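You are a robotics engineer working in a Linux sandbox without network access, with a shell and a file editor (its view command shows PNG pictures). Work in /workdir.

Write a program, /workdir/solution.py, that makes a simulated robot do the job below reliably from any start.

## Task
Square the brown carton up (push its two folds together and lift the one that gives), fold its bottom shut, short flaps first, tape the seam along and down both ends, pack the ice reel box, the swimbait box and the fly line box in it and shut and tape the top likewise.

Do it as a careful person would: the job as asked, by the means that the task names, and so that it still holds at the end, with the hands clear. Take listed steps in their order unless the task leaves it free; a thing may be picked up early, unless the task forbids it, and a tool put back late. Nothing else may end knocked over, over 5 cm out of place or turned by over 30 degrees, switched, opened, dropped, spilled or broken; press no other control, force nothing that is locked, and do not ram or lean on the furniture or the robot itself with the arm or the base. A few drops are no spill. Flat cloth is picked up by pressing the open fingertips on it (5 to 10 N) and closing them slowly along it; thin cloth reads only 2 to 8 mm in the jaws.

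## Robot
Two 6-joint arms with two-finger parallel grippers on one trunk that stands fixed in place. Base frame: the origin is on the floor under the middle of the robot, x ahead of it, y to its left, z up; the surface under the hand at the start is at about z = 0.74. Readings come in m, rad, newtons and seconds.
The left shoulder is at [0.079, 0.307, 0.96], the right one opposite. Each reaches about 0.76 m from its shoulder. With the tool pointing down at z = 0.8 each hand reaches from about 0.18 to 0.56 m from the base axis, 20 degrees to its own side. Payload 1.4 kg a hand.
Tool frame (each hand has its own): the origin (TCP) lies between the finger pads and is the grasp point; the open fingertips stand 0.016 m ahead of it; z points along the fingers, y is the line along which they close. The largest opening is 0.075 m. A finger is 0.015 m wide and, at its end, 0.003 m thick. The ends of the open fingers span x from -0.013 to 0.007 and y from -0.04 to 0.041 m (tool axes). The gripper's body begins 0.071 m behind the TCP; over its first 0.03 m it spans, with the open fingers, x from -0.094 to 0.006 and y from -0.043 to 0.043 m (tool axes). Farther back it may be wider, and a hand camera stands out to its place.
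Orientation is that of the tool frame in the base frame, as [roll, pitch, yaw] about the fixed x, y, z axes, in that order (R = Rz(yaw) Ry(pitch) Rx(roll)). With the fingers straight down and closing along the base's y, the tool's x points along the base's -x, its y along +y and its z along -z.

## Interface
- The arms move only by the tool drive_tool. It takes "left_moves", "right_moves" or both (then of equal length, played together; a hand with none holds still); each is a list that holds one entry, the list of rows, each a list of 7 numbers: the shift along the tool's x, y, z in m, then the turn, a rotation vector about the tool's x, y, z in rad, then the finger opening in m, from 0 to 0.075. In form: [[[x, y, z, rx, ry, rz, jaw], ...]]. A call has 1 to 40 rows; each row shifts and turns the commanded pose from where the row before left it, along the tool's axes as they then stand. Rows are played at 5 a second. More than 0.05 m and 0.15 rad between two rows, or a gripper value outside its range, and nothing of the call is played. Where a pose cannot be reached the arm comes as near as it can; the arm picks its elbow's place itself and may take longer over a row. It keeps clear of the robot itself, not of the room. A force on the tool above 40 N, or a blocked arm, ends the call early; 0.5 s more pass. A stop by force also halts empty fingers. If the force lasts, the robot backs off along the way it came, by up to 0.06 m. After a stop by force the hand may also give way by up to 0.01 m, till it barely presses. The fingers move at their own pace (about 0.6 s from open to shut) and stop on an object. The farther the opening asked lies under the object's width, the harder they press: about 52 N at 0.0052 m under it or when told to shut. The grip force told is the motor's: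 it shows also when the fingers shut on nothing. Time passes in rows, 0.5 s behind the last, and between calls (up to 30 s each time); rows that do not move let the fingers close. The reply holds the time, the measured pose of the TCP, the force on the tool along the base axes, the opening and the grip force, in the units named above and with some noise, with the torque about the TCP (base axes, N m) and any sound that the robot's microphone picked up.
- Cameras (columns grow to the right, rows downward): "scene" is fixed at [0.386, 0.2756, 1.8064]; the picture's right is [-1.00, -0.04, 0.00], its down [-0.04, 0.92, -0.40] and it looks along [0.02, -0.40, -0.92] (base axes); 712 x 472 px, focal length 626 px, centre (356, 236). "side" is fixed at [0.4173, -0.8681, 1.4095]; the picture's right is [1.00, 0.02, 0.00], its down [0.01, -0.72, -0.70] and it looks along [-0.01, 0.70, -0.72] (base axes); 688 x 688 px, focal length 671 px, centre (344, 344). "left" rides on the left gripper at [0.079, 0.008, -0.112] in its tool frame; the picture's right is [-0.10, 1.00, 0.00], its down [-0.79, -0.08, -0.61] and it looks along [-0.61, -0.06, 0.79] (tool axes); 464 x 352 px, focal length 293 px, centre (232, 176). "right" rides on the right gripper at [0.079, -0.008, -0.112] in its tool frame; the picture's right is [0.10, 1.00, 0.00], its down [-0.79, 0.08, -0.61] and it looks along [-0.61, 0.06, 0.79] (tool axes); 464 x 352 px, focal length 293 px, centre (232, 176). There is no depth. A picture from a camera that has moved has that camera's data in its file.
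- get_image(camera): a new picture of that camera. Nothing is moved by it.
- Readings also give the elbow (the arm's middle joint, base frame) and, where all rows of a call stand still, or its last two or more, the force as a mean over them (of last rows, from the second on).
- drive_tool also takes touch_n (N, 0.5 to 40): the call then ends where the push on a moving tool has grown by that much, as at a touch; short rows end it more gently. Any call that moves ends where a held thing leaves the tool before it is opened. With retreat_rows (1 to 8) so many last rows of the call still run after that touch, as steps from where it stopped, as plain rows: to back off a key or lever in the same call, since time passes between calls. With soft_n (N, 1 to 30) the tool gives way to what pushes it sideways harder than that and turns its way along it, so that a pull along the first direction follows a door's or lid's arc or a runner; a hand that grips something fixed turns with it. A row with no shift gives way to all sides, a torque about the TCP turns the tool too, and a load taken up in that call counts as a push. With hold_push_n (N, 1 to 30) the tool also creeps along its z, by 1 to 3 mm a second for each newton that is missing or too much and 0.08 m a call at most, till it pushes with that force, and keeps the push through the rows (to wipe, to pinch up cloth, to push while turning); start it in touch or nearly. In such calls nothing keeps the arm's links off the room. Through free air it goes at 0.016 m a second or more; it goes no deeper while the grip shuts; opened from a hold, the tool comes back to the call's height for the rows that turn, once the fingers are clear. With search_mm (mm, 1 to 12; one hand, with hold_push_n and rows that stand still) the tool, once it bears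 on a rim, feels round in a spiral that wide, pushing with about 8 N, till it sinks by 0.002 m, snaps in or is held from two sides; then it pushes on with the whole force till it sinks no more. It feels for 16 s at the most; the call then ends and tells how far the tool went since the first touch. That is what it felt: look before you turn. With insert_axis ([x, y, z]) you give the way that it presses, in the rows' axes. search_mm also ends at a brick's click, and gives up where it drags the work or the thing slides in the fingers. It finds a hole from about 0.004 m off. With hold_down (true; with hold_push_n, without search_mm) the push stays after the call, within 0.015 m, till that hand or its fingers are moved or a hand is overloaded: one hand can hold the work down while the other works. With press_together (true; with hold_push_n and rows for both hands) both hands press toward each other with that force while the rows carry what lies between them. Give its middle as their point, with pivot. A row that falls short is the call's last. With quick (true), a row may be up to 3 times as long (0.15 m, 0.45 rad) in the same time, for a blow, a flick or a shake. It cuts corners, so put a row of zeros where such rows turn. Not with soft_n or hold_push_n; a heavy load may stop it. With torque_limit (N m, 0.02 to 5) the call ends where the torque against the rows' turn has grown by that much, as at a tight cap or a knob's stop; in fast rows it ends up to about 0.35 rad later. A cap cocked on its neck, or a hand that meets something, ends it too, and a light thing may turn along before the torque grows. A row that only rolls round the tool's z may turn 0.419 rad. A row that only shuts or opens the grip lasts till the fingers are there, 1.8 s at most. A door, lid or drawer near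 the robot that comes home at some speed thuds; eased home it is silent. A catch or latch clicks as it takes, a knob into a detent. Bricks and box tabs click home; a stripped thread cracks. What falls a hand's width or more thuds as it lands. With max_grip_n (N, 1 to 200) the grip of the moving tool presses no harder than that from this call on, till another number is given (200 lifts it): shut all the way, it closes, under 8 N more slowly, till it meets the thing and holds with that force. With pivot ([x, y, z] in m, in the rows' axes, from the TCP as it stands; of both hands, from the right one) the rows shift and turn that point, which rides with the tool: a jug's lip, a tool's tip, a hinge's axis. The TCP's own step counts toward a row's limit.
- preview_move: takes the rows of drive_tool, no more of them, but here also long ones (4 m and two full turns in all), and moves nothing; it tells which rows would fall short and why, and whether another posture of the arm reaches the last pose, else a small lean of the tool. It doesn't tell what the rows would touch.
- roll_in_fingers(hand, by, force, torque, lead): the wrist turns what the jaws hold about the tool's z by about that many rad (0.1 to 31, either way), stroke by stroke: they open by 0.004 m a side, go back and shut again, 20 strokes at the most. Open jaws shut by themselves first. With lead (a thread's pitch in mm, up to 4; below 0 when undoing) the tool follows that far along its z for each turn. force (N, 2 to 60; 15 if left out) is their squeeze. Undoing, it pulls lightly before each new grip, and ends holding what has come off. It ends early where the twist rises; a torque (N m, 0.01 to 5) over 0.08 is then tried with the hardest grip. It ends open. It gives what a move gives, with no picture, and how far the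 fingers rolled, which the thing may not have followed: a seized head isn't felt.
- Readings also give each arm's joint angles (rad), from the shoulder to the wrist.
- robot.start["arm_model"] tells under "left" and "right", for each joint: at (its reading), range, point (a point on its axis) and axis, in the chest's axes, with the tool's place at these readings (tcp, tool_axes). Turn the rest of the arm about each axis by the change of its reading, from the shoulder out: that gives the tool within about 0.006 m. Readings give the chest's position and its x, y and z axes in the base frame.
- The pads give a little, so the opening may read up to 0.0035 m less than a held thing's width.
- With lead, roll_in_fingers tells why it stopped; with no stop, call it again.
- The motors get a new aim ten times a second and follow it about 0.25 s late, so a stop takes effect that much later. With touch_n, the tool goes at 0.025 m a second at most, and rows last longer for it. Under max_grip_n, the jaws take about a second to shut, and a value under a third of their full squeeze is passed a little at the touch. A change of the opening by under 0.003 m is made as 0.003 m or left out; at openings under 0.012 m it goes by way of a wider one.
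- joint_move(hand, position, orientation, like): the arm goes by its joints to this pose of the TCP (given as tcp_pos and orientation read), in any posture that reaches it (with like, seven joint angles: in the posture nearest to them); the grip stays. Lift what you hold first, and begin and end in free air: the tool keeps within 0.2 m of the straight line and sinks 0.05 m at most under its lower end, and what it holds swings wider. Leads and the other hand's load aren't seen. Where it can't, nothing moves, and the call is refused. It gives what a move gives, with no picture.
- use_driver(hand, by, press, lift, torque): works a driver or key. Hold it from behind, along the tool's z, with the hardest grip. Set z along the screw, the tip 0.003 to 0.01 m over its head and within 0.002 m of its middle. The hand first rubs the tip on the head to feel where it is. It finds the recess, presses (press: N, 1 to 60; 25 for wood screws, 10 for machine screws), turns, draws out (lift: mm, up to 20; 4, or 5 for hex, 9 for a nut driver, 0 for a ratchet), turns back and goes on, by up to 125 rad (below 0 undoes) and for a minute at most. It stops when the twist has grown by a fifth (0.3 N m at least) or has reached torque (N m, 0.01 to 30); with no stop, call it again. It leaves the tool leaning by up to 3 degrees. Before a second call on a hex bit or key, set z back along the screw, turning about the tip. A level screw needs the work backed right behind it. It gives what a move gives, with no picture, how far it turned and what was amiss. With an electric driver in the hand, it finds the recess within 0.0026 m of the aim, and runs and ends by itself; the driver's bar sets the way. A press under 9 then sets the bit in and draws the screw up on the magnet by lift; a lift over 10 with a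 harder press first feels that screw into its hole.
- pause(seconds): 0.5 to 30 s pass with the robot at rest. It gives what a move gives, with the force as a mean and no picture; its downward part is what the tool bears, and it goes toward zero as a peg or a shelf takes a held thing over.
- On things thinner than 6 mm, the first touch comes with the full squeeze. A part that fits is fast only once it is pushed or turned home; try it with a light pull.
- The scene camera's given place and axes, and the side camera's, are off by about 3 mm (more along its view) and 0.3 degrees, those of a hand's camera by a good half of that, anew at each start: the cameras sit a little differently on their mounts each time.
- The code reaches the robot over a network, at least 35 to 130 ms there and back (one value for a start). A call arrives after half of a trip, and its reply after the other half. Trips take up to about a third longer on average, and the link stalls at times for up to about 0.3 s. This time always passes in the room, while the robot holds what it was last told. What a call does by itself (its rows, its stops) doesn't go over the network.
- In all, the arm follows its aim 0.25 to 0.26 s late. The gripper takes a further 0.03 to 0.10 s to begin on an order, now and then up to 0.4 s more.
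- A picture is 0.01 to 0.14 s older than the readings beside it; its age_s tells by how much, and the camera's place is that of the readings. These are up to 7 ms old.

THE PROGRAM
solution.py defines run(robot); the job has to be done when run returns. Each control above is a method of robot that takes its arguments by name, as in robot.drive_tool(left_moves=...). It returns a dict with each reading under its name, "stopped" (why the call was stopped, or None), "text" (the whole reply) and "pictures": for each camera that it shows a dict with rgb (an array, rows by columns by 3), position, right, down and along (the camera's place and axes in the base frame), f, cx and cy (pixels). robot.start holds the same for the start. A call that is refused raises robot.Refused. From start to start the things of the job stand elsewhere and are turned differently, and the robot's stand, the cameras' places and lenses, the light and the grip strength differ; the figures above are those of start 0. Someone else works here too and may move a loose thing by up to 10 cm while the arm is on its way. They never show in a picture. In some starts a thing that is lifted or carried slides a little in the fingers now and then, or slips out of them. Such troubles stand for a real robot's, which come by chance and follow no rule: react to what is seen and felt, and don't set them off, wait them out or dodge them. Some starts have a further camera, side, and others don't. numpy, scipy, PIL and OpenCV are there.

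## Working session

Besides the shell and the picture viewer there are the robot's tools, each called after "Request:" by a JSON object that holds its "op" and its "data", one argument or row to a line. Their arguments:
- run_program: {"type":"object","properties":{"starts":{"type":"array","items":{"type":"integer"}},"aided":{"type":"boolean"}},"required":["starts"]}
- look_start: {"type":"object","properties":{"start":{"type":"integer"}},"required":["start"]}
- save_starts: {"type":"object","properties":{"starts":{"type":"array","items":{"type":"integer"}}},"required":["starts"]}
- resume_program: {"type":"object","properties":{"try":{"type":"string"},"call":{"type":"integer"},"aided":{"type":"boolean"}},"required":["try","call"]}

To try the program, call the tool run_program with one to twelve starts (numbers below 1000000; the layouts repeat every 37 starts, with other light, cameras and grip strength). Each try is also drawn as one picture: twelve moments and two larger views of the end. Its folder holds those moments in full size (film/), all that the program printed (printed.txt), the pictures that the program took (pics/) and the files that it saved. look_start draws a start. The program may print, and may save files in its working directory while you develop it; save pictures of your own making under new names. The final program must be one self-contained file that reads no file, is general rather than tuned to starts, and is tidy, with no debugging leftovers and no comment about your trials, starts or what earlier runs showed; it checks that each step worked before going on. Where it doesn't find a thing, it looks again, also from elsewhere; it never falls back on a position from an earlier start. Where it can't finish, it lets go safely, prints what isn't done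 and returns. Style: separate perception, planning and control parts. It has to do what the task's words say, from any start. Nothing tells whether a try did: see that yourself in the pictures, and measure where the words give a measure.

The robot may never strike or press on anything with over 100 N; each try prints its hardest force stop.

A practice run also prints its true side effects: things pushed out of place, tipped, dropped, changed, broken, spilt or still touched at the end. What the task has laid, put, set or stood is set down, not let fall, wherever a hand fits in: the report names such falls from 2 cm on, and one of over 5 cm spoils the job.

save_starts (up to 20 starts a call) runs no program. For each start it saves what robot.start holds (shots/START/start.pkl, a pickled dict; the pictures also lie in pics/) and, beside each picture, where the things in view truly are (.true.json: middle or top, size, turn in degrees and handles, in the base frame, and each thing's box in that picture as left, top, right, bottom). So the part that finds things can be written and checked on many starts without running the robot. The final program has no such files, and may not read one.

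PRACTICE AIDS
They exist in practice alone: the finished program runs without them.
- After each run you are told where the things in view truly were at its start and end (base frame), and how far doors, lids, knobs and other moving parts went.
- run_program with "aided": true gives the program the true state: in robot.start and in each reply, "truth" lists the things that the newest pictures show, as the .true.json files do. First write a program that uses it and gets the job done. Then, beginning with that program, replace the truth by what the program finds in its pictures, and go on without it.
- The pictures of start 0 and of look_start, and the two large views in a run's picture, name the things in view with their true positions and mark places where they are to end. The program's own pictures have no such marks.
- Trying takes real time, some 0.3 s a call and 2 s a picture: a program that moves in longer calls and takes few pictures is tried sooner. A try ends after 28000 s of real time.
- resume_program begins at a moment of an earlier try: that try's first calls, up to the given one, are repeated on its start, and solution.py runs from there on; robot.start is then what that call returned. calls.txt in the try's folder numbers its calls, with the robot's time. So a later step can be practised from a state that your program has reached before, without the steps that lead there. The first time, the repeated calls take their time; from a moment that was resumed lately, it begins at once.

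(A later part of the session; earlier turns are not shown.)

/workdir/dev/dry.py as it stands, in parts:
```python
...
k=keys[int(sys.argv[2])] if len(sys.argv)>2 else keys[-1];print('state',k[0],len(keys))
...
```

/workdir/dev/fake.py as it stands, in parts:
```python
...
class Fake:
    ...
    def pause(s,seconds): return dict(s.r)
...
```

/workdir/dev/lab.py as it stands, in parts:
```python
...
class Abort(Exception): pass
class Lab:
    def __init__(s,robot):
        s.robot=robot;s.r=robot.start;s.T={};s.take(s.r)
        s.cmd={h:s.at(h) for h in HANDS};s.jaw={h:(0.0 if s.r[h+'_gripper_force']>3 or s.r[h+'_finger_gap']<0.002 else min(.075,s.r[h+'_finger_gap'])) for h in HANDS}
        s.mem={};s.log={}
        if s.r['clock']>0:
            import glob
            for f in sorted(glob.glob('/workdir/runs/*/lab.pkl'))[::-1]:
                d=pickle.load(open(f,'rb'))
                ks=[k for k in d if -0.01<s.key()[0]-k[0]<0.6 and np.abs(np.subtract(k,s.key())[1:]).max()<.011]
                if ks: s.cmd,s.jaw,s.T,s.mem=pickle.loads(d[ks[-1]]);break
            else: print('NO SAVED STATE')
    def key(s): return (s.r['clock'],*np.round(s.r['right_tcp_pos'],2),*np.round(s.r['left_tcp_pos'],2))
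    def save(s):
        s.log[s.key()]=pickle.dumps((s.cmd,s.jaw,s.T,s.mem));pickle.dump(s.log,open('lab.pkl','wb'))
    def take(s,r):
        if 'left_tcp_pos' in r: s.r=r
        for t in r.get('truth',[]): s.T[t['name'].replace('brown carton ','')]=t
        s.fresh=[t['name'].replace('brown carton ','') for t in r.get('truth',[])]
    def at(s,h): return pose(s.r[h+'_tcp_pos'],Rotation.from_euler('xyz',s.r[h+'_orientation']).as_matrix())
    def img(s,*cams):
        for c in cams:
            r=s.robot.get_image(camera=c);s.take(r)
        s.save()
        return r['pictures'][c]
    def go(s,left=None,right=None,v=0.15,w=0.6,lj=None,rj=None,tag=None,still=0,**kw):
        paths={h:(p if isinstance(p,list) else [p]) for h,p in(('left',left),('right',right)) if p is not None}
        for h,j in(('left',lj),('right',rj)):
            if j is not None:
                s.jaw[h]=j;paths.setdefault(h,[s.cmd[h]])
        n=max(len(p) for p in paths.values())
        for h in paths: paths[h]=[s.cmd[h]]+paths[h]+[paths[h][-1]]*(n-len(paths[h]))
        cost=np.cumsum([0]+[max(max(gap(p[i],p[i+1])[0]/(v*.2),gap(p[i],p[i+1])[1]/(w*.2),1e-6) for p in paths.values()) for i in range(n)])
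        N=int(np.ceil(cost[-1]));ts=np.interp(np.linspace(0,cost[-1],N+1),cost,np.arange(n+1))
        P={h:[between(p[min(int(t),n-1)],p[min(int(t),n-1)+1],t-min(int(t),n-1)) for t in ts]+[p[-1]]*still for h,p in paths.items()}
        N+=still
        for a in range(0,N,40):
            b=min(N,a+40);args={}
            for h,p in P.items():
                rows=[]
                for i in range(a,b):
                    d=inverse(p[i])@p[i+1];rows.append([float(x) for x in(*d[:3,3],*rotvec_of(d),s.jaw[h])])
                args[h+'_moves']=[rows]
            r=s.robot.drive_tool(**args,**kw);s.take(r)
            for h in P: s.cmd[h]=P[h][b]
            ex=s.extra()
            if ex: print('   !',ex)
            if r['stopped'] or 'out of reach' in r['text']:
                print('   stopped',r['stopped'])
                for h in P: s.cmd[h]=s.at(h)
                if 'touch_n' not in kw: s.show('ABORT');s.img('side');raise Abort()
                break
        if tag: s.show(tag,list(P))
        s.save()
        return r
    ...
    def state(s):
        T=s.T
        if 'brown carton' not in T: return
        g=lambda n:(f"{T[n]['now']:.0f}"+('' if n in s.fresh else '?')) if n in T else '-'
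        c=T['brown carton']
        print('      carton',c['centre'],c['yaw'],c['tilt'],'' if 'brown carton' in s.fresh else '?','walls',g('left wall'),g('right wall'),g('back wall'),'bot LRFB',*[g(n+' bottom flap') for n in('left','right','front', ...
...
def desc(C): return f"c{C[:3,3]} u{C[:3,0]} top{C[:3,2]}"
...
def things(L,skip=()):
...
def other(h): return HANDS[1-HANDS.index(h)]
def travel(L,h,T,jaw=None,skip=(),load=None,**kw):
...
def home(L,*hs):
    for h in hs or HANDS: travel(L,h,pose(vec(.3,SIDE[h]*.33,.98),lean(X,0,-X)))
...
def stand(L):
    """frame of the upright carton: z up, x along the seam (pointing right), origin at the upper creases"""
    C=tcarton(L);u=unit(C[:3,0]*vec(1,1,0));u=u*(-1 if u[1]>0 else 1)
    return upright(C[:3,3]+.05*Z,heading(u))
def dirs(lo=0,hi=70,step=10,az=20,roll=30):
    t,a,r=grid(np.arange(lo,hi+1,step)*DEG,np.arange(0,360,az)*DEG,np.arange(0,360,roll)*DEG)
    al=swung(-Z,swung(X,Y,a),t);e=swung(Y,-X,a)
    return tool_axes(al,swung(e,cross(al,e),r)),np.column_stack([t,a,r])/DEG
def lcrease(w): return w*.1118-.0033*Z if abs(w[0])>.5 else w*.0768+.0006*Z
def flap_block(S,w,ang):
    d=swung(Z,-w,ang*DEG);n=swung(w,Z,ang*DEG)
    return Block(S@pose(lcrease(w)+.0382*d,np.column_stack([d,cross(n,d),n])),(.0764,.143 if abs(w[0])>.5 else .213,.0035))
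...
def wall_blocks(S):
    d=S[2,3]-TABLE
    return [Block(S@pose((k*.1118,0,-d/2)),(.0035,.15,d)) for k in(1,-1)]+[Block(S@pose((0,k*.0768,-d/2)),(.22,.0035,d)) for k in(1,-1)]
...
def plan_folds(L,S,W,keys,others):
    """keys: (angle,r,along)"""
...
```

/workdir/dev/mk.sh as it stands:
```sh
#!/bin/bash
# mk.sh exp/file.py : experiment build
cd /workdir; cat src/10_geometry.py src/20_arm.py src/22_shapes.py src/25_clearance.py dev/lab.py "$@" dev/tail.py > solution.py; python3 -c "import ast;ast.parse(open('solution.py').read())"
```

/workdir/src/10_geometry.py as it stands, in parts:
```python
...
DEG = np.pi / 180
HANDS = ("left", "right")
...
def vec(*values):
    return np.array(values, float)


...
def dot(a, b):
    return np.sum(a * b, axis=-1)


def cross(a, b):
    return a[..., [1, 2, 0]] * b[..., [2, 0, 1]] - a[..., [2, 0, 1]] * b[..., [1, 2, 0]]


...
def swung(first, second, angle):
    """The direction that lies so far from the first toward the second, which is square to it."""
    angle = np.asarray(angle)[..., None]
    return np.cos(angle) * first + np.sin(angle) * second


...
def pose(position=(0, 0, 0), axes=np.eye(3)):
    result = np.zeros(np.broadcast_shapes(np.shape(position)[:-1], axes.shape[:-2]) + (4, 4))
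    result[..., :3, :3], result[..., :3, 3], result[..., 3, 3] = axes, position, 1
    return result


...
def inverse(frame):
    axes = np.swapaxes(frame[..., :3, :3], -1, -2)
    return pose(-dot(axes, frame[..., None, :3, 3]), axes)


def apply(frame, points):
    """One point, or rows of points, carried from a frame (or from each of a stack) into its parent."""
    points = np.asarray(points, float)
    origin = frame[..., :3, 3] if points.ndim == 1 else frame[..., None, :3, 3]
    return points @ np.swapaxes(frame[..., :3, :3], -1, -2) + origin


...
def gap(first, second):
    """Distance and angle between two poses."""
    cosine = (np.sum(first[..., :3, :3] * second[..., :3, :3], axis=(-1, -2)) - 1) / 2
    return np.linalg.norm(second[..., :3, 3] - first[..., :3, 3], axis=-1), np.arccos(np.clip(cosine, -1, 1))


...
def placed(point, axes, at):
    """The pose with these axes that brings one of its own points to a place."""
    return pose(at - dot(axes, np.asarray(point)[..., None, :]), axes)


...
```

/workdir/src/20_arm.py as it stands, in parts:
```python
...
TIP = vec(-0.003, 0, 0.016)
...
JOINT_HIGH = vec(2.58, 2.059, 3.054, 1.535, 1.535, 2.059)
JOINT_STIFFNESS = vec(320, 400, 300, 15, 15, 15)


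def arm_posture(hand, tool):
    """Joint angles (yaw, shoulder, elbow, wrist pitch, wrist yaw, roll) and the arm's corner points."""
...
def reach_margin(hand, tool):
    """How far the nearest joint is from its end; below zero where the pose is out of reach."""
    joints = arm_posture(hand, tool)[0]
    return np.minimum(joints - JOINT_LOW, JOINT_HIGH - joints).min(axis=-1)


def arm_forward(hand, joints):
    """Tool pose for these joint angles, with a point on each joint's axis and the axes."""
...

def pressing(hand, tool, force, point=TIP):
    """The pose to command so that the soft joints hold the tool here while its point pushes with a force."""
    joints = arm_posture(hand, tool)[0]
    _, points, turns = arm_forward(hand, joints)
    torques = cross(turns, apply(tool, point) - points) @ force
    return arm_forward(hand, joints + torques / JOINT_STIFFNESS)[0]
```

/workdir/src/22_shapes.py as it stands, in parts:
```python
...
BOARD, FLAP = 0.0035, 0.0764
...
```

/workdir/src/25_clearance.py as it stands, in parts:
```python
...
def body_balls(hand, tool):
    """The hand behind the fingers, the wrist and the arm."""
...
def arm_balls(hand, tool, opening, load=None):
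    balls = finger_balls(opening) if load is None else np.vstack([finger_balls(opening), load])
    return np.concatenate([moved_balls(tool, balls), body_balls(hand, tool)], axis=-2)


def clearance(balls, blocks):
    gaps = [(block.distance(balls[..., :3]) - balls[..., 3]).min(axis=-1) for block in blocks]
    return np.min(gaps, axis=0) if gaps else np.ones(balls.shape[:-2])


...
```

```bash
cd /workdir
cat dev/st2.py; cat dev/nose.py | head -40; ls v | head -80; cat exp/f9.py
```

```text
import sys;sys.path[:0]=['/workdir','/workdir/dev']
from solution import *
def grip(beta,cam,gx=-.045): return pose((gx,-.017,0),tool_axes(swung(-Z,X,beta*DEG),cam*swung(X,Z,beta*DEG)))
for beta in(5,20):
  print('beta',beta,'   psi:',*[f'{p:5}' for p in range(-135,31,15)])
  for x,y in((.32,0),(.40,0),(.48,0),(.32,-.12),(.40,-.12),(.48,-.12),(.32,-.24),(.40,-.24),(.48,-.24)):
    row=[]
    for psi in range(-135,31,15):
        s=swung(X,Y,psi*DEG)
        G=np.array([gun_at(vec(x,y,top)+a*s+z*Z,s,th) for top in(.915,.845) for a,z,th in((.125,-.045,-88),(.125,.01,-80),(.05,.012,-60),(-.12,.012,-45),(-.125,-.045,-40),(-.125,-.045,-55))])
        T=G@grip(beta,1);row.append(min(reach_margin('right',T).min(),15*clearance(arm_balls('right',T,.02),TRUNK).min()))
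    print(f'   {x:.2f} {y:+.2f} ',*[f'{m:5.2f}' if m>0 else '    .' for m in row])
import pickle,numpy as np,cv2
from PIL import Image
def proj(c,P):
    d=np.atleast_2d(P)-c['position'];z=d@c['along']
    return np.c_[c['cx']+c['f']*(d@c['right'])/z,c['cy']+c['f']*(d@c['down'])/z],z
def back(c,u,v,z):
    d=c['along']+c['right']*(u-c['cx'])/c['f']+c['down']*(v-c['cy'])/c['f']
    return c['position']+d*(z-c['position'][2])/d[2]
out=[]
for s in range(37):
    st=pickle.load(open(f'shots/{s}/start.pkl','rb'))
    best=None
    for gx in np.arange(0.264,0.7,0.05):
        for gy in np.arange(-0.746,-0.2,0.05):
            sc=0
            for n in('scene','side'):
                c=st['pictures'][n]
                P=np.array([[gx-0.089+d*0.98,gy-0.033+d*0.17,0.78] for d in np.linspace(-.05,.05,7)]+[[gx+0.02+0.025*np.cos(a),gy+0.012+0.025*np.sin(a),0.797] for a in range(6)])
                uv,z=proj(c,P)
                for u,v in uv.astype(int):
                    if 0<=u<c['rgb'].shape[1] and 0<=v<c['rgb'].shape[0]:
                        r,g,b=c['rgb'][v,u].astype(int); sc+= r>1.7*g and r>80 and b>0.6*g
            if best is None or sc>best[0]:best=(sc,gx,gy)
    print(s,np.round(best,3),end='; ')
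    for n in('scene','side'):
        c=st['pictures'][n];uv,z=proj(c,[best[1]+0.11,best[2]-0.01,0.77]);u,v=uv[0];h=int(0.075*c['f']/z[0])
        if h*.6<u<c['rgb'].shape[1]-h*.6 and h*.6<v<c['rgb'].shape[0]-h*.6: out.append((h,s,n,Image.fromarray(c['rgb']).crop((u-h,v-h,u+h,v+h)).resize((400,400),Image.BICUBIC),c['position']))
out.sort(key=lambda o:-o[0])
sel=out[:7]+[o for o in out if o[4][1]>-0.3][:8]
im=Image.new('RGB',(2000,1200))
for i,o in enumerate(sel): im.paste(o[3],(400*(i%5),400*(i//5)));print(o[:3])
im.save('v/a.jpg',quality=90)
a.jpg
sc0.jpg
sc1.jpg
sc2.jpg
sd.jpg
side0.jpg
def run(robot):
    L=Lab(robot);L.img('side');S=stand(L);print(desc(S));W={'left':Y,'right':-Y}
    P=plan_folds(L,S,W,[(0,.066,0),(30,.056,0),(60,.05,0),(78,.048,0)],[flap_block(S,w,90) for w in(X,-X)])
    for h in HANDS: travel(L,h,P(h,0,.025),0.0)
    Q=lambda h,a:pressing(h,P(h,a),-min(a/10,1)*5*S[:3,:3]@swung(W[h],Z,a*DEG))
    for a0,a1 in((0,15),(15,30),(30,45),(45,60),(60,78)):
        L.go(**{h:[Q(h,a) for a in np.linspace(a0,a1,4)] for h in HANDS},v=.05,still=3);print(a1,L.r['left_contact_force'],L.r['right_contact_force']);L.state()
        if np.linalg.norm(L.r['left_contact_force'])>14:break
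    L.img('side');L.take(robot.pause(seconds=4));L.state()
    L.go(**{h:[P(h,a) for a in(60,30)]+[P(h,30,.03)] for h in HANDS},v=.06);home(L);L.img('side');L.state();S=stand(L) if L.r['clock'] else S
    m,t,c,P=hold_pose(L,'left',S,-.07);m=m-9*(t<25*DEG);i=m.argmax();print(m[i],t[i]/DEG,c[i])
    travel(L,'left',P(.09,i),.075)
    for z in(.04,.02,.003):L.go(left=P(z,i),v=.05,still=3,tag=f'z{z}')
    L.go(left=pressing('left',P(.003,i),-18*Z),v=.05,still=3,tag='hold');L.img('side','scene','left')
```

```bash
cd /workdir; cat runs/028_start5/printed.txt | cut -c1-260 | head -50; cat runs/027_start5/printed.txt | cut -c1-220 | head -30; tail -5 runs/027_start5/calls.txt | cut -c1-200
```

```text
c[ 0.404 -0.051  0.916] u[ 0.378 -0.926  0.   ] top[0. 0. 1.]
pair  0.42 0.054 0.42 0.53
[array([ 60., 280., 270.]), array([ 50.,  20., 180.])]
15 [4.3, 2.1, 1.6] [-4.2, -1.3, 1.5]
      carton [0.33, -0.078, 0.866] -67.0 90  walls 87 87 93 bot LRFB 90 89 12 10 top 1 0 1 1
30 [4.1, 3.7, 3.2] [-5.9, -2.7, 2.5]
      carton [0.33, -0.078, 0.866] -67.0 90  walls 87 87 93 bot LRFB 90 89 25 16 top 1 0 1 1
45 [6.5, 2.4, 5.8] [-5.4, -2.2, 4.4]
      carton [0.329, -0.078, 0.866] -67.0 90  walls 87 87 93 bot LRFB 90 89 40 22 top 1 0 2 0
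60 [6.7, 2.5, 6.6] [-4.9, -2.6, 4.4]
      carton [0.325, -0.08, 0.866] -67.0 90  walls 87 87 93 bot LRFB 90 89 56 27 top 1 0 4 -2
78 [-0.3, 6.6, 16.4] [-0.7, 0.5, 6.2]
      carton [0.325, -0.08, 0.866] -68.0 90  walls 87 87 93 bot LRFB 90 89 69 32 top 1 0 4 -3
      carton [0.325, -0.08, 0.866] -68.0 90  walls 87 87 93 bot LRFB 90? 89 69 34 top 1 0 4 -3
      carton [0.32, -0.081, 0.866] -67.0 90  walls 88 88 92 bot LRFB 90 89 38 17 top 1 0 2 -1?
0.9655954698520812 45.0 -1
z0.04 t=357.4 | l p[0.36  0.016 0.974] e[-1.5 -0.7  1.2] 0.4d F[-1.0, 0.1, 0.7] g0.0747
      carton [0.321, -0.081, 0.866] -67.0 90  walls 88 88 92 bot LRFB 90 89 40 17 top 1 0? 1 -1
z0.02 t=359.2 | l p[0.36  0.011 0.957] e[-1.5 -5.2  4.3] 1.5d F[0.2, 0.2, 2.3] g0.0747
      carton [0.323, -0.08, 0.866] -67.0 90  walls 88 88 92 bot LRFB 90 89 49 17 top 1 0 -0 1
z0.003 t=360.9 | l p[0.36  0.007 0.944] e[-1.6 -9.1  8.8] 3.1d F[-1.7, -0.7, 5.5] g0.0747
      carton [0.324, -0.08, 0.866] -67.0 90  walls 88 88 92 bot LRFB 90 89 57 17 top 1 0 -1 2
hold t=363.3 | l p[0.346 0.022 0.925] e[ 13.5 -25.5  21.8] 8.5d F[0.7, 0.1, 13.4] g0.0747
      carton [0.335, -0.067, 0.866] -70.0 90  walls 87 87 93 bot LRFB 91 89 39 17 top 1 0 -2 2
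c[0.339 0.005 0.916] u[ 0.471 -0.882  0.   ] top[0. 0. 1.]
left [  0.1  -12.     1.     0.02]
squeezed t=290.2 | l p[0.268 0.082 0.89 ] e[ 0.  -0.5 -1. ] 0.4d F[-0.4, -0.5, -0.2] g0.0264
      carton [0.272, -0.032, 0.866] -61.0 90  walls 87 87 93 bot LRFB 150 89 -1 -1 top 1 0 1 1
out t=293.6 | l p[0.271 0.076 1.016] e[-0.3  0.4 -0.3] 0.2d F[-0.6, -0.3, -0.8] g0.0605
      carton [0.267, -0.025, 0.866] -63.0 90  walls 87 87 93 bot LRFB 93 89 -1 -1 top 1 0 1 1
(np.float64(0.9099238268343877), 'left', (np.float64(-0.0), np.float64(-1.0), np.float64(-0.0)), np.float64(45.0), np.int64(-1))
moved t=309.2 | l p[ 0.332 -0.065  0.968] e[-2.1  1.8 -1.4] 0.9d F[-0.3, 0.7, -1.4] g0.0029
      carton [0.33, -0.076, 0.868] -68.0 90  walls 88 88 92 bot LRFB 90 89 -1 -1 top 1 0 1 1
c[ 0.402 -0.049  0.868] u[ 0.382 -0.924 -0.006] top[-0.01   0.003 -1.   ]
c[ 0.404 -0.051  0.916] u[ 0.378 -0.926  0.   ] top[0. 0. 1.]
pair  0.25 0.074 0.25 0.25
[array([ 30., 280., 120.]), array([ 70., 340., 270.])]
15 [4.8, 0.8, -0.4] [-2.1, 0.3, -0.3]
      carton [0.331, -0.08, 0.866] -65.0 90  walls 87 87 93 bot LRFB 90 89 6 6 top 1 0 1 1
30 [5.8, 1.5, 0.9] [-7.0, 0.2, 3.3]
      carton [0.333, -0.08, 0.866] -64.0 90  walls 88 88 92 bot LRFB 90 89 14 13 top 1 0 1 1
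45 [7.8, 1.5, 2.2] [-6.0, -0.9, 2.4]
      carton [0.339, -0.08, 0.866] -61.0 90  walls 88 88 92 bot LRFB 90 89 18 24 top 1 0 -0 1
60 [5.5, 1.9, 4.3] [-5.5, -1.3, 2.3]
      carton [0.347, -0.078, 0.866] -56.0 90  walls 88 88 92 bot LRFB 90 89 16 46 top 1 0 -0 1
75 [5.8, 1.3, 3.6] [-3.8, -2.3, 3.2]
      carton [0.353, -0.079, 0.866] -51.0 90  walls 89 89 91 bot LRFB 90 89 12 60 top 1 0 -0 1
90 [4.2, 0.7, 5.7] [-3.9, -2.7, 2.4]
      carton [0.355, -0.079, 0.866] -49.0 90  walls 90 90 90 bot LRFB 90 89 9 68 top 1 0 -0 1
110 [2.5, 1.5, 5.9] [-2.9, -2.7, 2.7]
      carton [0.357, -0.077, 0.866] -47.0 90  walls 89 89 91 bot LRFB 90 89 7 84 top 1 0 -1 2
      carton [0.357, -0.077, 0.866] -47.0 90  walls 89 89 91 bot LRFB 90 90 6 86 top 1 0 -1 2
      carton [0.352, -0.072, 0.866] -47.0 90  walls 87 87 93 bot LRFB 90 89 6 50 top 1 0 0 1
190 362.8 s pause
191 365.4 s drive_tool
192 368.2 s drive_tool
193 371.1 s drive_tool
194 371.2 s get_image
```

```bash
cd /workdir; python3 dev/nose.py >/dev/null 2>&1; ls -la v/a.jpg
```

```text
-rw-r--r-- 1 agent agent 247962 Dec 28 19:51 v/a.jpg
```

View /workdir/v/a.jpg

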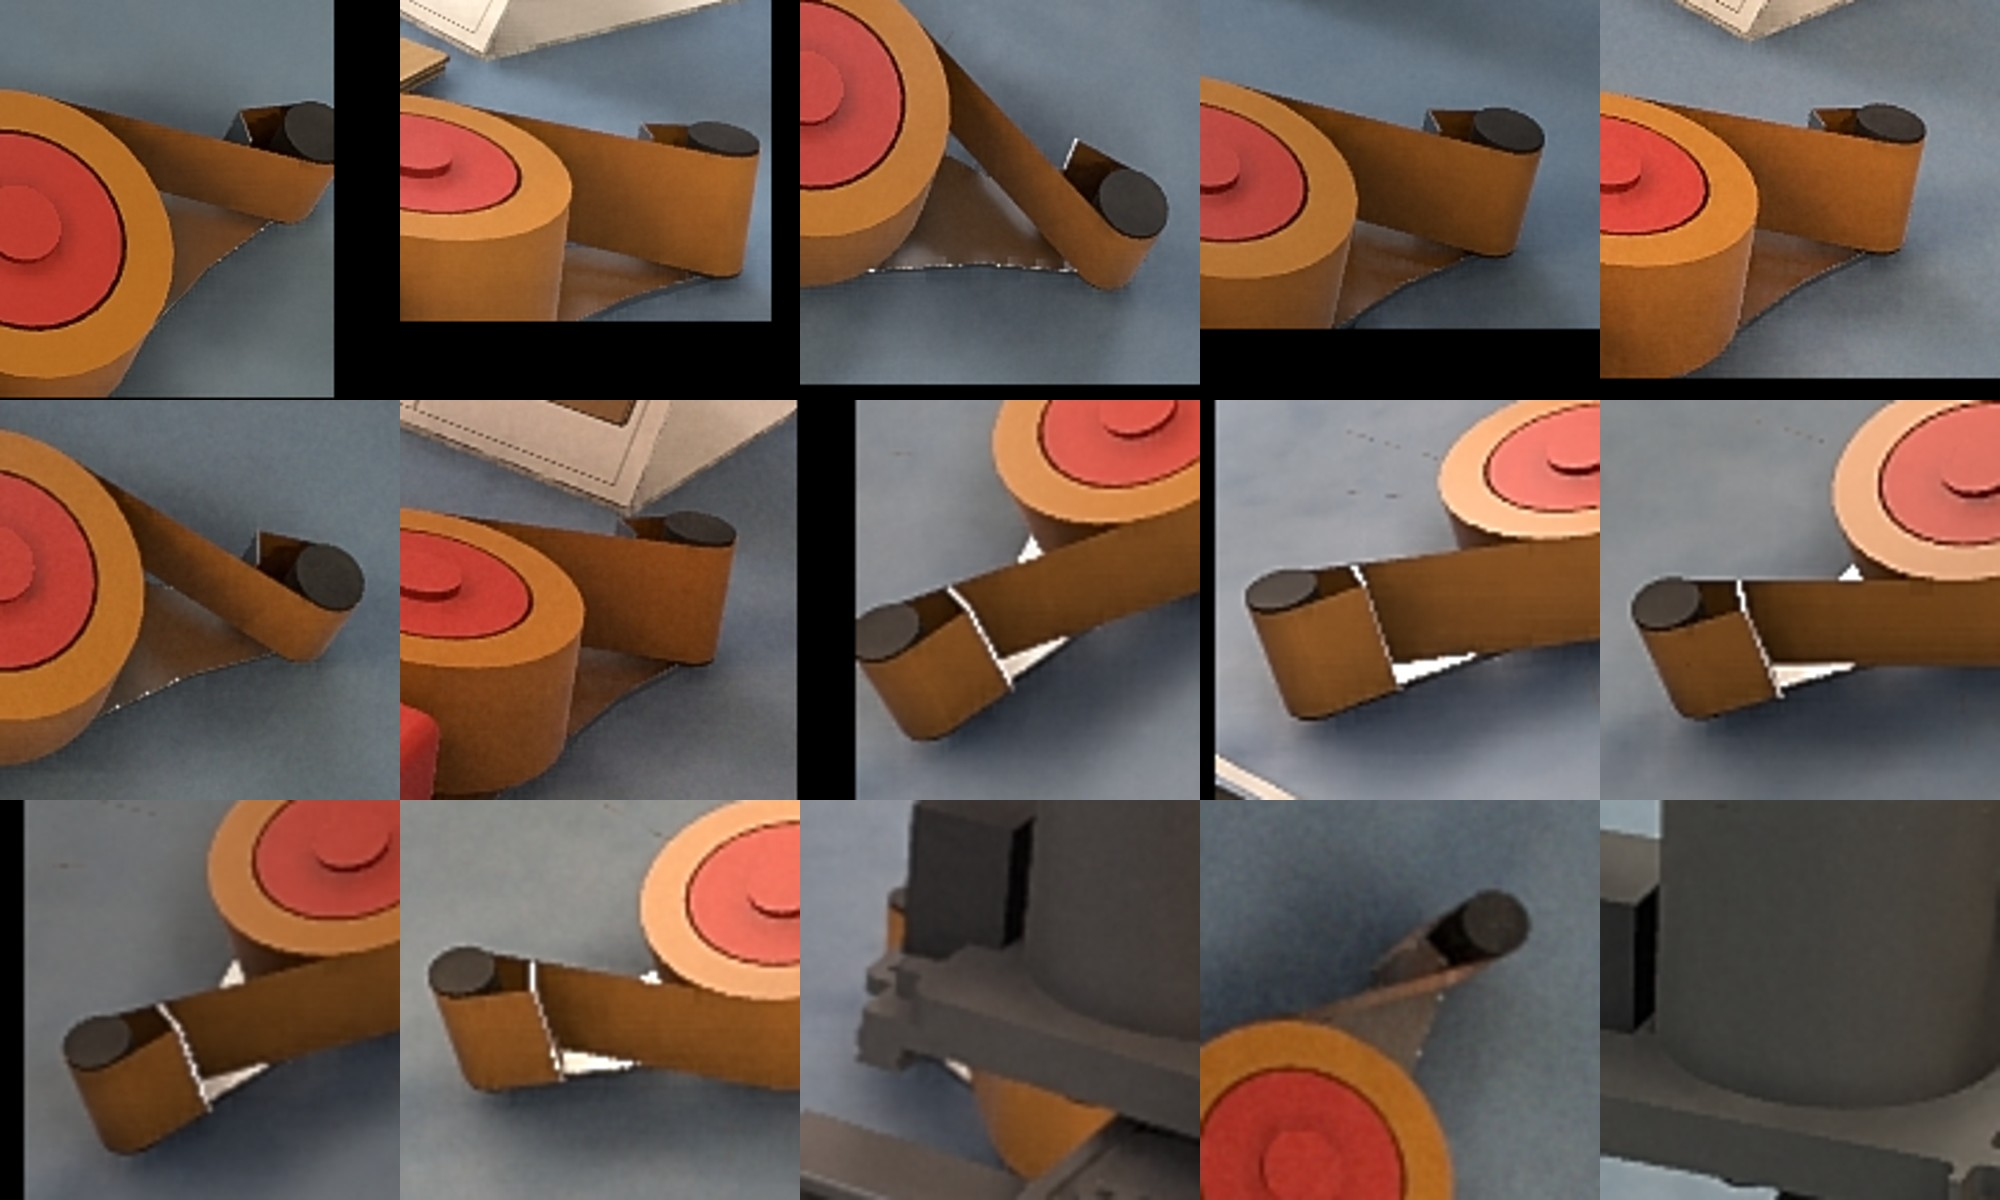

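```bash
cd /workdir; python3 - <<'E'
s=open('src/20_arm.py').read()
s=s.replace('''JOINT_STIFFNESS = vec(320, 400, 300, 15, 15, 15)
''','''SERVO_GIVE = 1 / vec(320, 400, 300, 15, 15, 15)
LINK_GIVE = vec(1.5, 1.7, 0.7, 8, 8, 8) / 1000
LINK_MASSES = vec(1.0, 1.0, 0.35, 0.35, 0.6)
''')
s=s[:s.index('def pressing')]+'''def joint_torques(hand, tool, force, point=TIP):
    _, points, turns = arm_forward(hand, arm_posture(hand, tool)[0])
    return dot(cross(turns, apply(tool, point)[..., None, :] - points), np.asarray(force)[..., None, :])


def bent(hand, tool, change):
    """The tool's pose after small changes of the joint angles."""
    return arm_forward(hand, arm_posture(hand, tool)[0] + change)[0]


def pressing(hand, tool, force, point=TIP):
    """The pose to command so that the soft arm holds the tool here while its point pushes with a force."""
    return bent(hand, tool, joint_torques(hand, tool, force, point) * (SERVO_GIVE + LINK_GIVE))


def sag(hand, tool):
    """How far the arm's own weight bends each joint, unseen by the motors."""
    _, points, turns = arm_forward(hand, arm_posture(hand, tool)[0])
    shoulder, elbow, wrist, centre = np.moveaxis(points, -2, 0)[1:5]
    middles = [(shoulder + elbow) / 2, (elbow + wrist) / 2, 0.3 * wrist + 0.7 * centre, centre,
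               apply(tool, (-0.044, 0, -0.09))]
    torques = sum(-9.81 * mass * cross(turns, middle[..., None, :] - points)[..., 2] * (np.arange(6) < link + 2)
                  for link, (mass, middle) in enumerate(zip(LINK_MASSES, middles)))
    return torques * LINK_GIVE


'''
open('src/20_arm.py','w').write(s)
s=open('dev/lab.py').read()
s=s.replace("class Lab:\n","""CAL={'left':vec(-.32,-.84,.26,-1.86,-.16,.44)*DEG,'right':vec(-.23,-1.5,.7,-1.68,1.76,-3.92)*DEG}
def to_true(h,T): return bent(h,T,CAL[h]+sag(h,T))@inverse(bent(h,T,0))@T
def to_read(h,T): return bent(h,T,-CAL[h]-sag(h,T))@inverse(bent(h,T,0))@T
class Lab:
""")
s=s.replace("def at(s,h): return pose(s.r[h+'_tcp_pos'],Rotation.from_euler('xyz',s.r[h+'_orientation']).as_matrix())","def at(s,h): return to_true(h,pose(s.r[h+'_tcp_pos'],Rotation.from_euler('xyz',s.r[h+'_orientation']).as_matrix()))")
s=s.replace("d=inverse(p[i])@p[i+1];rows","d=inverse(s.raw[h])@to_read(h,p[i+1]);s.raw[h]=to_read(h,p[i+1]);rows")
s=s.replace("        s.mem={};s.log={}\n","        s.mem={};s.log={};s.raw={h:to_read(h,s.cmd[h]) for h in HANDS}\n")
s=s.replace("            else: print('NO SAVED STATE')\n","            else: print('NO SAVED STATE')\n            if 'raw' in s.mem: s.raw=s.mem['raw']\n            else: s.raw=dict(s.cmd);s.cmd={h:to_true(h,s.raw[h]) for h in HANDS}\n        s.mem['raw']=s.raw\n")
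s=s.replace("for h in P: s.cmd[h]=s.at(h)\n","for h in P: s.cmd[h]=s.at(h);s.raw[h]=to_read(h,s.cmd[h])\n")
s=s.replace("v*.2),gap(p[i],p[i+1])[1]/(w*.2)","v*.2),gap(p[i],p[i+1])[1]/(min(w,.7)*.2)")
open('dev/lab.py','w').write(s)
E
cat > exp/g1.py <<'E'
def run(robot):
    L=Lab(robot);L.img('side');S=stand(L);print(desc(S));W={'left':Y,'right':-Y}
    P=plan_folds(L,S,W,[(0,.066,0),(30,.056,0),(60,.05,0),(85,.048,0)],[flap_block(S,w,90) for w in(X,-X)])
    for h in HANDS: travel(L,h,P(h,0,.025),0.0)
    Q=lambda h,a:pressing(h,P(h,a),-min(a/10,1)*5*S[:3,:3]@swung(W[h],Z,a*DEG))
    for a0,a1 in((0,15),(15,30),(30,45),(45,60),(60,75),(75,88)):
        L.go(**{h:[Q(h,a) for a in np.linspace(a0,a1,4)] for h in HANDS},v=.05,still=3);print(a1,L.r['left_contact_force'],L.r['right_contact_force']);L.state()
        if np.linalg.norm(L.r['left_contact_force'])>18:break
    L.img('side','scene');L.take(robot.pause(seconds=4));L.state()
    L.go(**{h:[P(h,a) for a in(70,45)]+[P(h,45,.03)] for h in HANDS},v=.06);home(L);L.img('side');L.state()
E
dev/mk.sh exp/g1.py; python3 dev/dry.py 027 16
```

```text
state 318.1 29
c[ 0.404 -0.051  0.916] u[ 0.378 -0.926  0.   ] top[0. 0. 1.]
pair  0.42 0.053 0.42 0.49
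[array([ 60., 280., 270.]), array([ 50.,  40., 180.])]
  margin None right 0.08 [ 1.074 -0.75   2.26   0.14  -0.166 -1.979]
15 [0, 0, 0] [0, 0, 0]
30 [0, 0, 0] [0, 0, 0]
45 [0, 0, 0] [0, 0, 0]
60 [0, 0, 0] [0, 0, 0]
75 [0, 0, 0] [0, 0, 0]
88 [0, 0, 0] [0, 0, 0]
```

Request:
{"op": "resume_program", "data": {
  "try": "027_start5",
  "call": 179,
  "aided": true
}}

```text
start 5: the program ran to its end; ended at 352 s after 15 calls; force stops 0; side effects: none; picture: runs/032_start5/film.png
truly, at the start (base frame, m): brown carton middle [0.411, -0.037, 0.742], turned -76.0 degrees; ice reel box middle [0.404, 0.22, 0.76], turned -75.0 degrees; brown carton inside top [0.367, -0.048, 0.818], turned -76.0 degrees; swimbait box middle [0.392, 0.356, 0.755], turned 152.0 degrees; fly line box middle [0.561, 0.262, 0.757], turned 23.0 degrees; brown carton left bottom flap middle [0.32, -0.024, 0.748], turned to 0.0 degrees (shut 90.0, open 0.0); brown carton front bottom flap middle [0.325, -0.059, 0.742], turned to 0.0 degrees (shut 90.0, open 0.0); brown carton left wall middle [0.402, -0.003, 0.748], turned to 2.0 degrees (shut 90.0, open 0.0); brown carton back bottom flap middle [0.362, -0.205, 0.751], turned to 0.0 degrees (shut 90.0, open 0.0); brown carton left top flap middle [0.484, 0.018, 0.748], turned to 0.0 degrees (shut 90.0, open 0.0); brown carton back wall middle [0.448, -0.183, 0.751], turned to 178.0 degrees (shut 90.0, open 0.0); brown carton right bottom flap middle [0.374, -0.238, 0.744], turned to -0.0 degrees (shut 90.0, open 0.0); brown carton front top flap middle [0.497, -0.015, 0.742], turned to 0.0 degrees (shut 90.0, open 0.0); brown carton right wall middle [0.456, -0.217, 0.744], turned to 2.0 degrees (shut 90.0, open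 0.0); brown carton back top flap middle [0.534, -0.161, 0.751], turned to 0.0 degrees (shut 90.0, open 0.0); brown carton right top flap middle [0.539, -0.196, 0.744], turned to -0.0 degrees (shut 90.0, open 0.0)
truly, at the end (base frame, m): brown carton middle [0.319, -0.087, 0.866], turned -64.0 degrees; ice reel box middle [0.404, 0.22, 0.76], turned -75.0 degrees; swimbait box middle [0.392, 0.356, 0.755], turned 152.0 degrees; fly line box middle [0.561, 0.262, 0.757], turned 23.0 degrees; brown carton right wall middle [0.438, -0.157, 0.866], turned to 87.4 degrees (shut 90.0, open 0.0); brown carton right bottom flap middle [0.423, -0.122, 0.914], turned to 89.4 degrees (shut 90.0, open 0.0); red tape gun middle [0.412, -0.398, 0.769], turned 10.0 degrees; brown carton front bottom flap middle [0.342, -0.075, 0.945], turned to 42.7 degrees (shut 90.0, open 0.0); brown carton right top flap middle [0.438, -0.157, 0.782], turned to 0.1 degrees (shut 90.0, open 0.0); brown carton left wall middle [0.341, 0.045, 0.866], turned to 87.4 degrees (shut 90.0, open 0.0); brown carton front top flap middle [0.32, -0.086, 0.778], turned to 1.6 degrees (shut 90.0, open 0.0); brown carton left bottom flap middle [0.356, 0.01, 0.913], turned to 90.5 degrees (shut 90.0, open 0.0); brown carton back bottom flap middle [0.45, -0.03, 0.954], turned to 16.8 degrees (shut 90.0, open 0.0); brown carton left top flap middle [0.341, 0.044, 0.782], turned to 0.8 degrees (shut 90.0, open 0.0); brown carton back wall middle [0.46, -0.025, 0.866], turned to 92.6 degrees (shut 90.0, open 0.0); brown carton back top flap middle [0.46, -0.025, 0.778], turned to -1.2 degrees (shut 90.0, open 0.0)
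truly, parts that move: brown carton left bottom flap turns from 90 (shut) to 0 (open) degrees: 0 at the start, 0 to 90.5 on the way, 90.5 at the end; brown carton front bottom flap turns from 90 (shut) to 0 (open) degrees: 0 at the start, -0.9 to 75.9 on the way, 42.7 at the end; brown carton left wall turns from 90 (shut) to 0 (open) degrees: 2 at the start, 2 to 87.5 on the way, 87.4 at the end; brown carton back bottom flap turns from 90 (shut) to 0 (open) degrees: 0 at the start, -1.4 to 35.5 on the way, 16.8 at the end; brown carton left top flap turns from 90 (shut) to 0 (open) degrees: 0 at the start, 0 to 0.8 on the way, 0.8 at the end; brown carton back wall turns from 90 (shut) to 0 (open) degrees: 178 at the start, 92.5 to 178 on the way, 92.6 at the end; brown carton right bottom flap turns from 90 (shut) to 0 (open) degrees: -0 at the start, -0 to 89.4 on the way, 89.4 at the end; brown carton front top flap turns from 90 (shut) to 0 (open) degrees: 0 at the start, 0 to 4.5 on the way, 1.6 at the end
c[ 0.404 -0.051  0.916] u[ 0.378 -0.926  0.   ] top[0. 0. 1.]
pair  0.42 0.053 0.42 0.49
[array([ 60., 280., 270.]), array([ 50.,  40., 180.])]
15 [5.8, 2.1, 2.5] [-5.8, -2.2, 0.5]
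      carton [0.33, -0.079, 0.866] -67.0 90  walls 87 87 93 bot LRFB 90 89 13 11 top 1 0 1 1
30 [5.1, 3.2, 2.9] [-5.8, -1.4, 3.0]
      carton [0.33, -0.079, 0.866] -67.0 90  walls 87 87 93 bot LRFB 90 89 27 17 top 1 0 1 1
45 [7.2, 3.2, 5.6] [-4.5, -2.0, 6.0]
      carton [0.329, -0.079, 0.866] -67.0 90  walls 87 87 93 bot LRFB 90 89 45 22 top 1 0 2 -0
60 [6.5, 3.5, 8.8] [-3.6, -1.3, 5.2]
      carton [0.326, -0.081, 0.866] -67.0 90  walls 87 87 93 bot LRFB 90 89 61 26 top 1 0 4 -3
75 [1.0, 8.0, 17.4] [-2.8, -0.7, 5.0]
      carton [0.326, -0.081, 0.866] -68.0 90  walls 87 87 93 bot LRFB 90 89 75 30 top 1 0 4 -3
      carton [0.326, -0.081, 0.866] -68.0 90  walls 87 87 93 bot LRFB 90? 89 76 36 top 1 0 4 -3
      carton [0.319, -0.087, 0.866] -64.0 90  walls 87 87 93 bot LRFB 90 89 43 17 top 1 0 2 -1
```

```bash
cd /workdir; ls runs/032_start5/pics | tail -12; cat dev/last.sh; cat dev/mont.py
```

```text
223_side.json
223_side.png
224_side.json
224_side.png
233_side.json
233_side.png
234_scene.json
234_scene.png
239_side.json
239_side.png
#!/bin/bash
# last.sh cols width [glob] : montage of the last run's pictures
cd /workdir; d=$(ls -d runs/*|tail -1); dev/mont.py v/a.jpg $1 $2 $(ls $d/pics/*$3*.png | grep -v /000_ )
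#!/usr/bin/env python3
"""mont.py out.jpg cols width files..."""
import sys
from PIL import Image, ImageDraw
out,cols,w=sys.argv[1],int(sys.argv[2]),int(sys.argv[3]); fs=sys.argv[4:]
ims=[Image.open(f).convert('RGB') for f in fs]
ims=[i.resize((w,int(i.height*w/i.width)),Image.LANCZOS) for i in ims]
rows=[ims[i:i+cols] for i in range(0,len(ims),cols)]
H=[max(i.height for i in r) for r in rows]
im=Image.new('RGB',(w*min(cols,len(ims)),sum(H)));y=0;k=0
for r,h in zip(rows,H):
    for j,i in enumerate(r):
        im.paste(i,(j*w,y)); ImageDraw.Draw(im).text((j*w+3,y+3),fs[k].split('/')[-1],fill=(255,255,0));k+=1
    y+=h
im.save(out,quality=88)
```

```bash
cd /workdir; dev/mont.py v/a.jpg 2 700 runs/032_start5/pics/23[34]*.png
```

```text
(no output)
```

View /workdir/v/a.jpg

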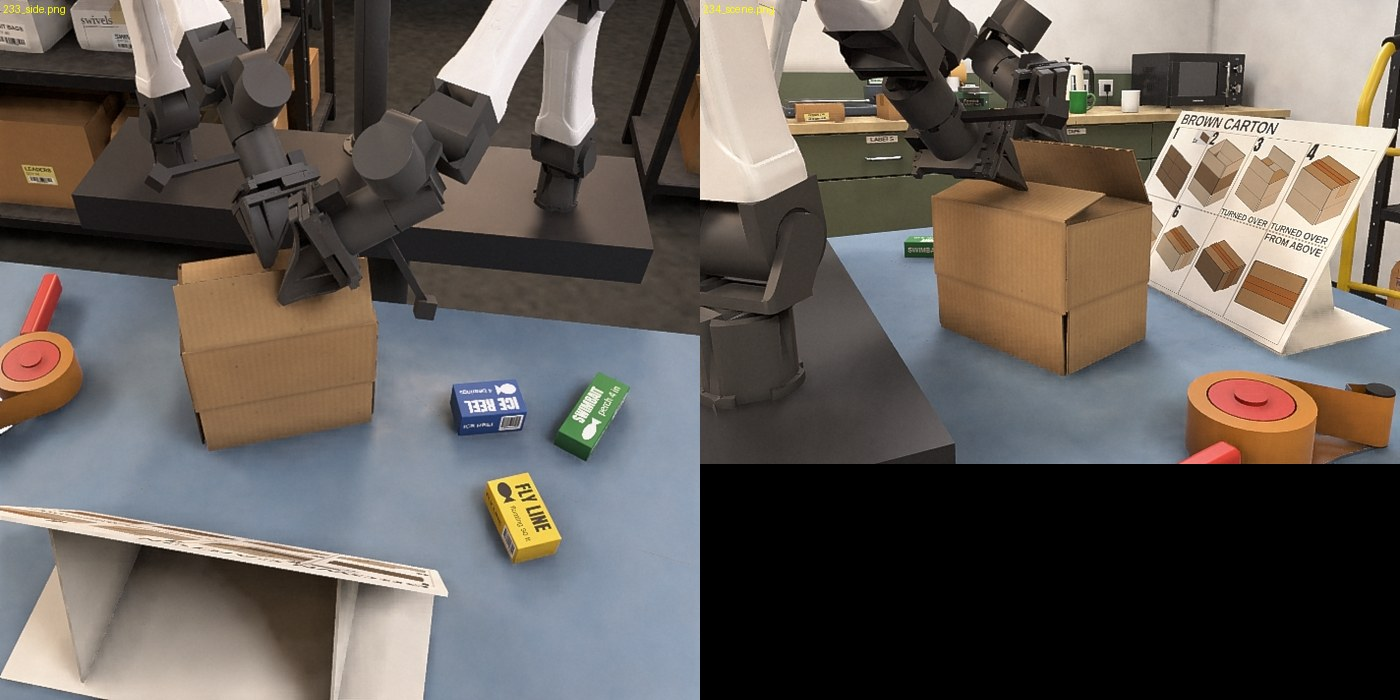

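```bash
cd /workdir; cat >> dev/lab.py <<'E'
def edge_pose(S,w,a,R,along,up=0.0):
    """R in carton axes; finger's tapered edge on the flap's free edge"""
    s=np.where(R[...,2,1]>0,-1.,1.)[...,None];C=vec(-.034,0,-.015)+s*vec(0,.010,0);K=vec(-.013,0,.016)+s*vec(0,.003,0)
    d,n=swung(Z,-w,a*DEG),swung(w,Z,a*DEG);e=lcrease(w)+FLAP*d+.00175*n+np.asarray(along)[...,None]*cross(Z,w)
    pen=np.maximum(-dot(dot(R,(K-C)[...,None,:]),n),0)
    return S@placed(C,R,e+pen[...,None]*n+up*Z),np.where(pen[...,None]>0,K,C)
def plan_edge(L,S,w,top,others,hands=HANDS):
    R,par=dirs(10,70,10,15,15);e=R@vec(-.021,0,-.031);e[:,2]-=.007*np.abs(R[:,2,1]);inw=-e@w
    slope=np.arctan2(e[:,2],inw)/DEG;k=(slope>15)&(slope<42)&(inw>.018);R=R[k];par=np.c_[par[k],slope[k]]
    al=np.repeat([-.04,0,.04] if w[1] else [0.],len(R));n=len(al)//len(R);R=np.tile(R,(n,1,1));par=np.tile(par,(n,1))
    B=things(L,('carton',))+wall_blocks(S)+others;res=[];A=(0,25,50,75,top)
    for h in hands:
        T=np.array([edge_pose(S,w,0,R,al,.03)[0]]+[edge_pose(S,w,a,R,al)[0] for a in A]);m=reach_margin(h,T).min(0);k=np.where(m>.1)[0]
        if not len(k):continue
        T=T[1:,k];ob=arm_balls(other(h),L.cmd[other(h)],.075)
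        cl=np.minimum(clearance(arm_balls(h,T,0.),B).min(0)+.004,np.min([clearance(body_balls(h,t),[flap_block(S,w,a)]) for t,a in zip(T,A)],0))
        sc=np.minimum(m[k],30*cl)-np.abs(al[k]);i=k[sc.argmax()];res.append((sc.max(),h,i))
    print('edge',w,[(round(r[0],2),r[1],par[r[2]].round(),al[r[2]]) for r in res]);_,h,i=max(res)
    return h,lambda a,up=0.:edge_pose(S,w,a,R[i],al[i],up)
def edge_fold(L,S,w,top,others,hands=HANDS,hold=4,steps=True):
    h,P=plan_edge(L,S,w,top,others,hands);W=S[:3,:3]@w
    def Q(a):
        T,pt=P(a);return pressing(h,T,-Z*np.interp(a,[0,10,25,50,90],[14,14,10,7,9])-W*np.interp(a,[0,8,25,50],[2,4,2.5,1]),pt)
    travel(L,h,P(0,.02)[0],0.);L.go(**{h:[P(0)[0],Q(0)]},v=.04,still=2,tag='pressed')
    for a0,a1 in(((0,15),(15,35),(35,60),(60,top)) if steps else((0,top),)):
        L.go(**{h:[Q(a) for a in np.linspace(a0,a1,max(4,int((a1-a0)/6)))]},v=.04,still=2);print(a1,L.r[h+'_contact_force']);L.state()
        if a1==35:L.img('side','scene')
    L.take(L.robot.pause(seconds=hold));L.state()
    L.go(**{h:[P(a)[0] for a in(80,65,50)]+[P(50,.04)[0]]},v=.08);L.state();return h
E
cat > exp/g2.py <<'E'
def run(robot):
    L=Lab(robot);L.img('side');S=stand(L);sh=[flap_block(S,w,92) for w in(X,-X)]
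    h=edge_fold(L,S,-Y,92,sh[:0]+[flap_block(S,Y,0)]);home(L,h);L.img('side');S=stand(L)
    h=edge_fold(L,S,Y,92,[flap_block(S,-Y,55)]);home(L,h);L.img('side');L.state()
E
dev/mk.sh exp/g2.py; time python3 dev/dry.py 027 16
```

```text
state 318.1 29
edge [-0. -1. -0.] [(np.float64(0.32), 'left', array([ 50.,   0., 180.,  35.]), np.float64(0.0)), (np.float64(0.28), 'right', array([ 50., 180.,   0.,  35.]), np.float64(-0.04))]
  margin None left 0.08 [-0.715 -0.032  1.611  0.084 -0.235 -1.979]
15 [0, 0, 0]
35 [0, 0, 0]
60 [0, 0, 0]
92 [0, 0, 0]
edge [0. 1. 0.] [(np.float64(-0.05), 'left', array([30., 30.,  0., 42.]), np.float64(0.0)), (np.float64(-0.03), 'right', array([ 30.,  75., 135.,  36.]), np.float64(0.0))]
  margin None right 0.08 [ 0.837  0.358  0.904  0.794 -0.26  -1.979]
15 [0, 0, 0]
35 [0, 0, 0]
60 [0, 0, 0]
92 [0, 0, 0]
real	0m0.832s
user	0m0.832s
sys	0m0.106s
```

```bash
cd /workdir; sed -i 's/flap_block(S,-Y,55)/flap_block(S,-Y,72)/' exp/g2.py; dev/mk.sh exp/g2.py; python3 dev/dry.py 027 16 | grep -v '^[0-9]'
```

```text
state 318.1 29
edge [-0. -1. -0.] [(np.float64(0.32), 'left', array([ 50.,   0., 180.,  35.]), np.float64(0.0)), (np.float64(0.28), 'right', array([ 50., 180.,   0.,  35.]), np.float64(-0.04))]
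  margin None left 0.08 [-0.715 -0.032  1.611  0.084 -0.235 -1.979]
edge [0. 1. 0.] [(np.float64(0.19), 'left', array([30., 30.,  0., 42.]), np.float64(0.0)), (np.float64(0.16), 'right', array([ 40., 135., 195.,  42.]), np.float64(0.0))]
```

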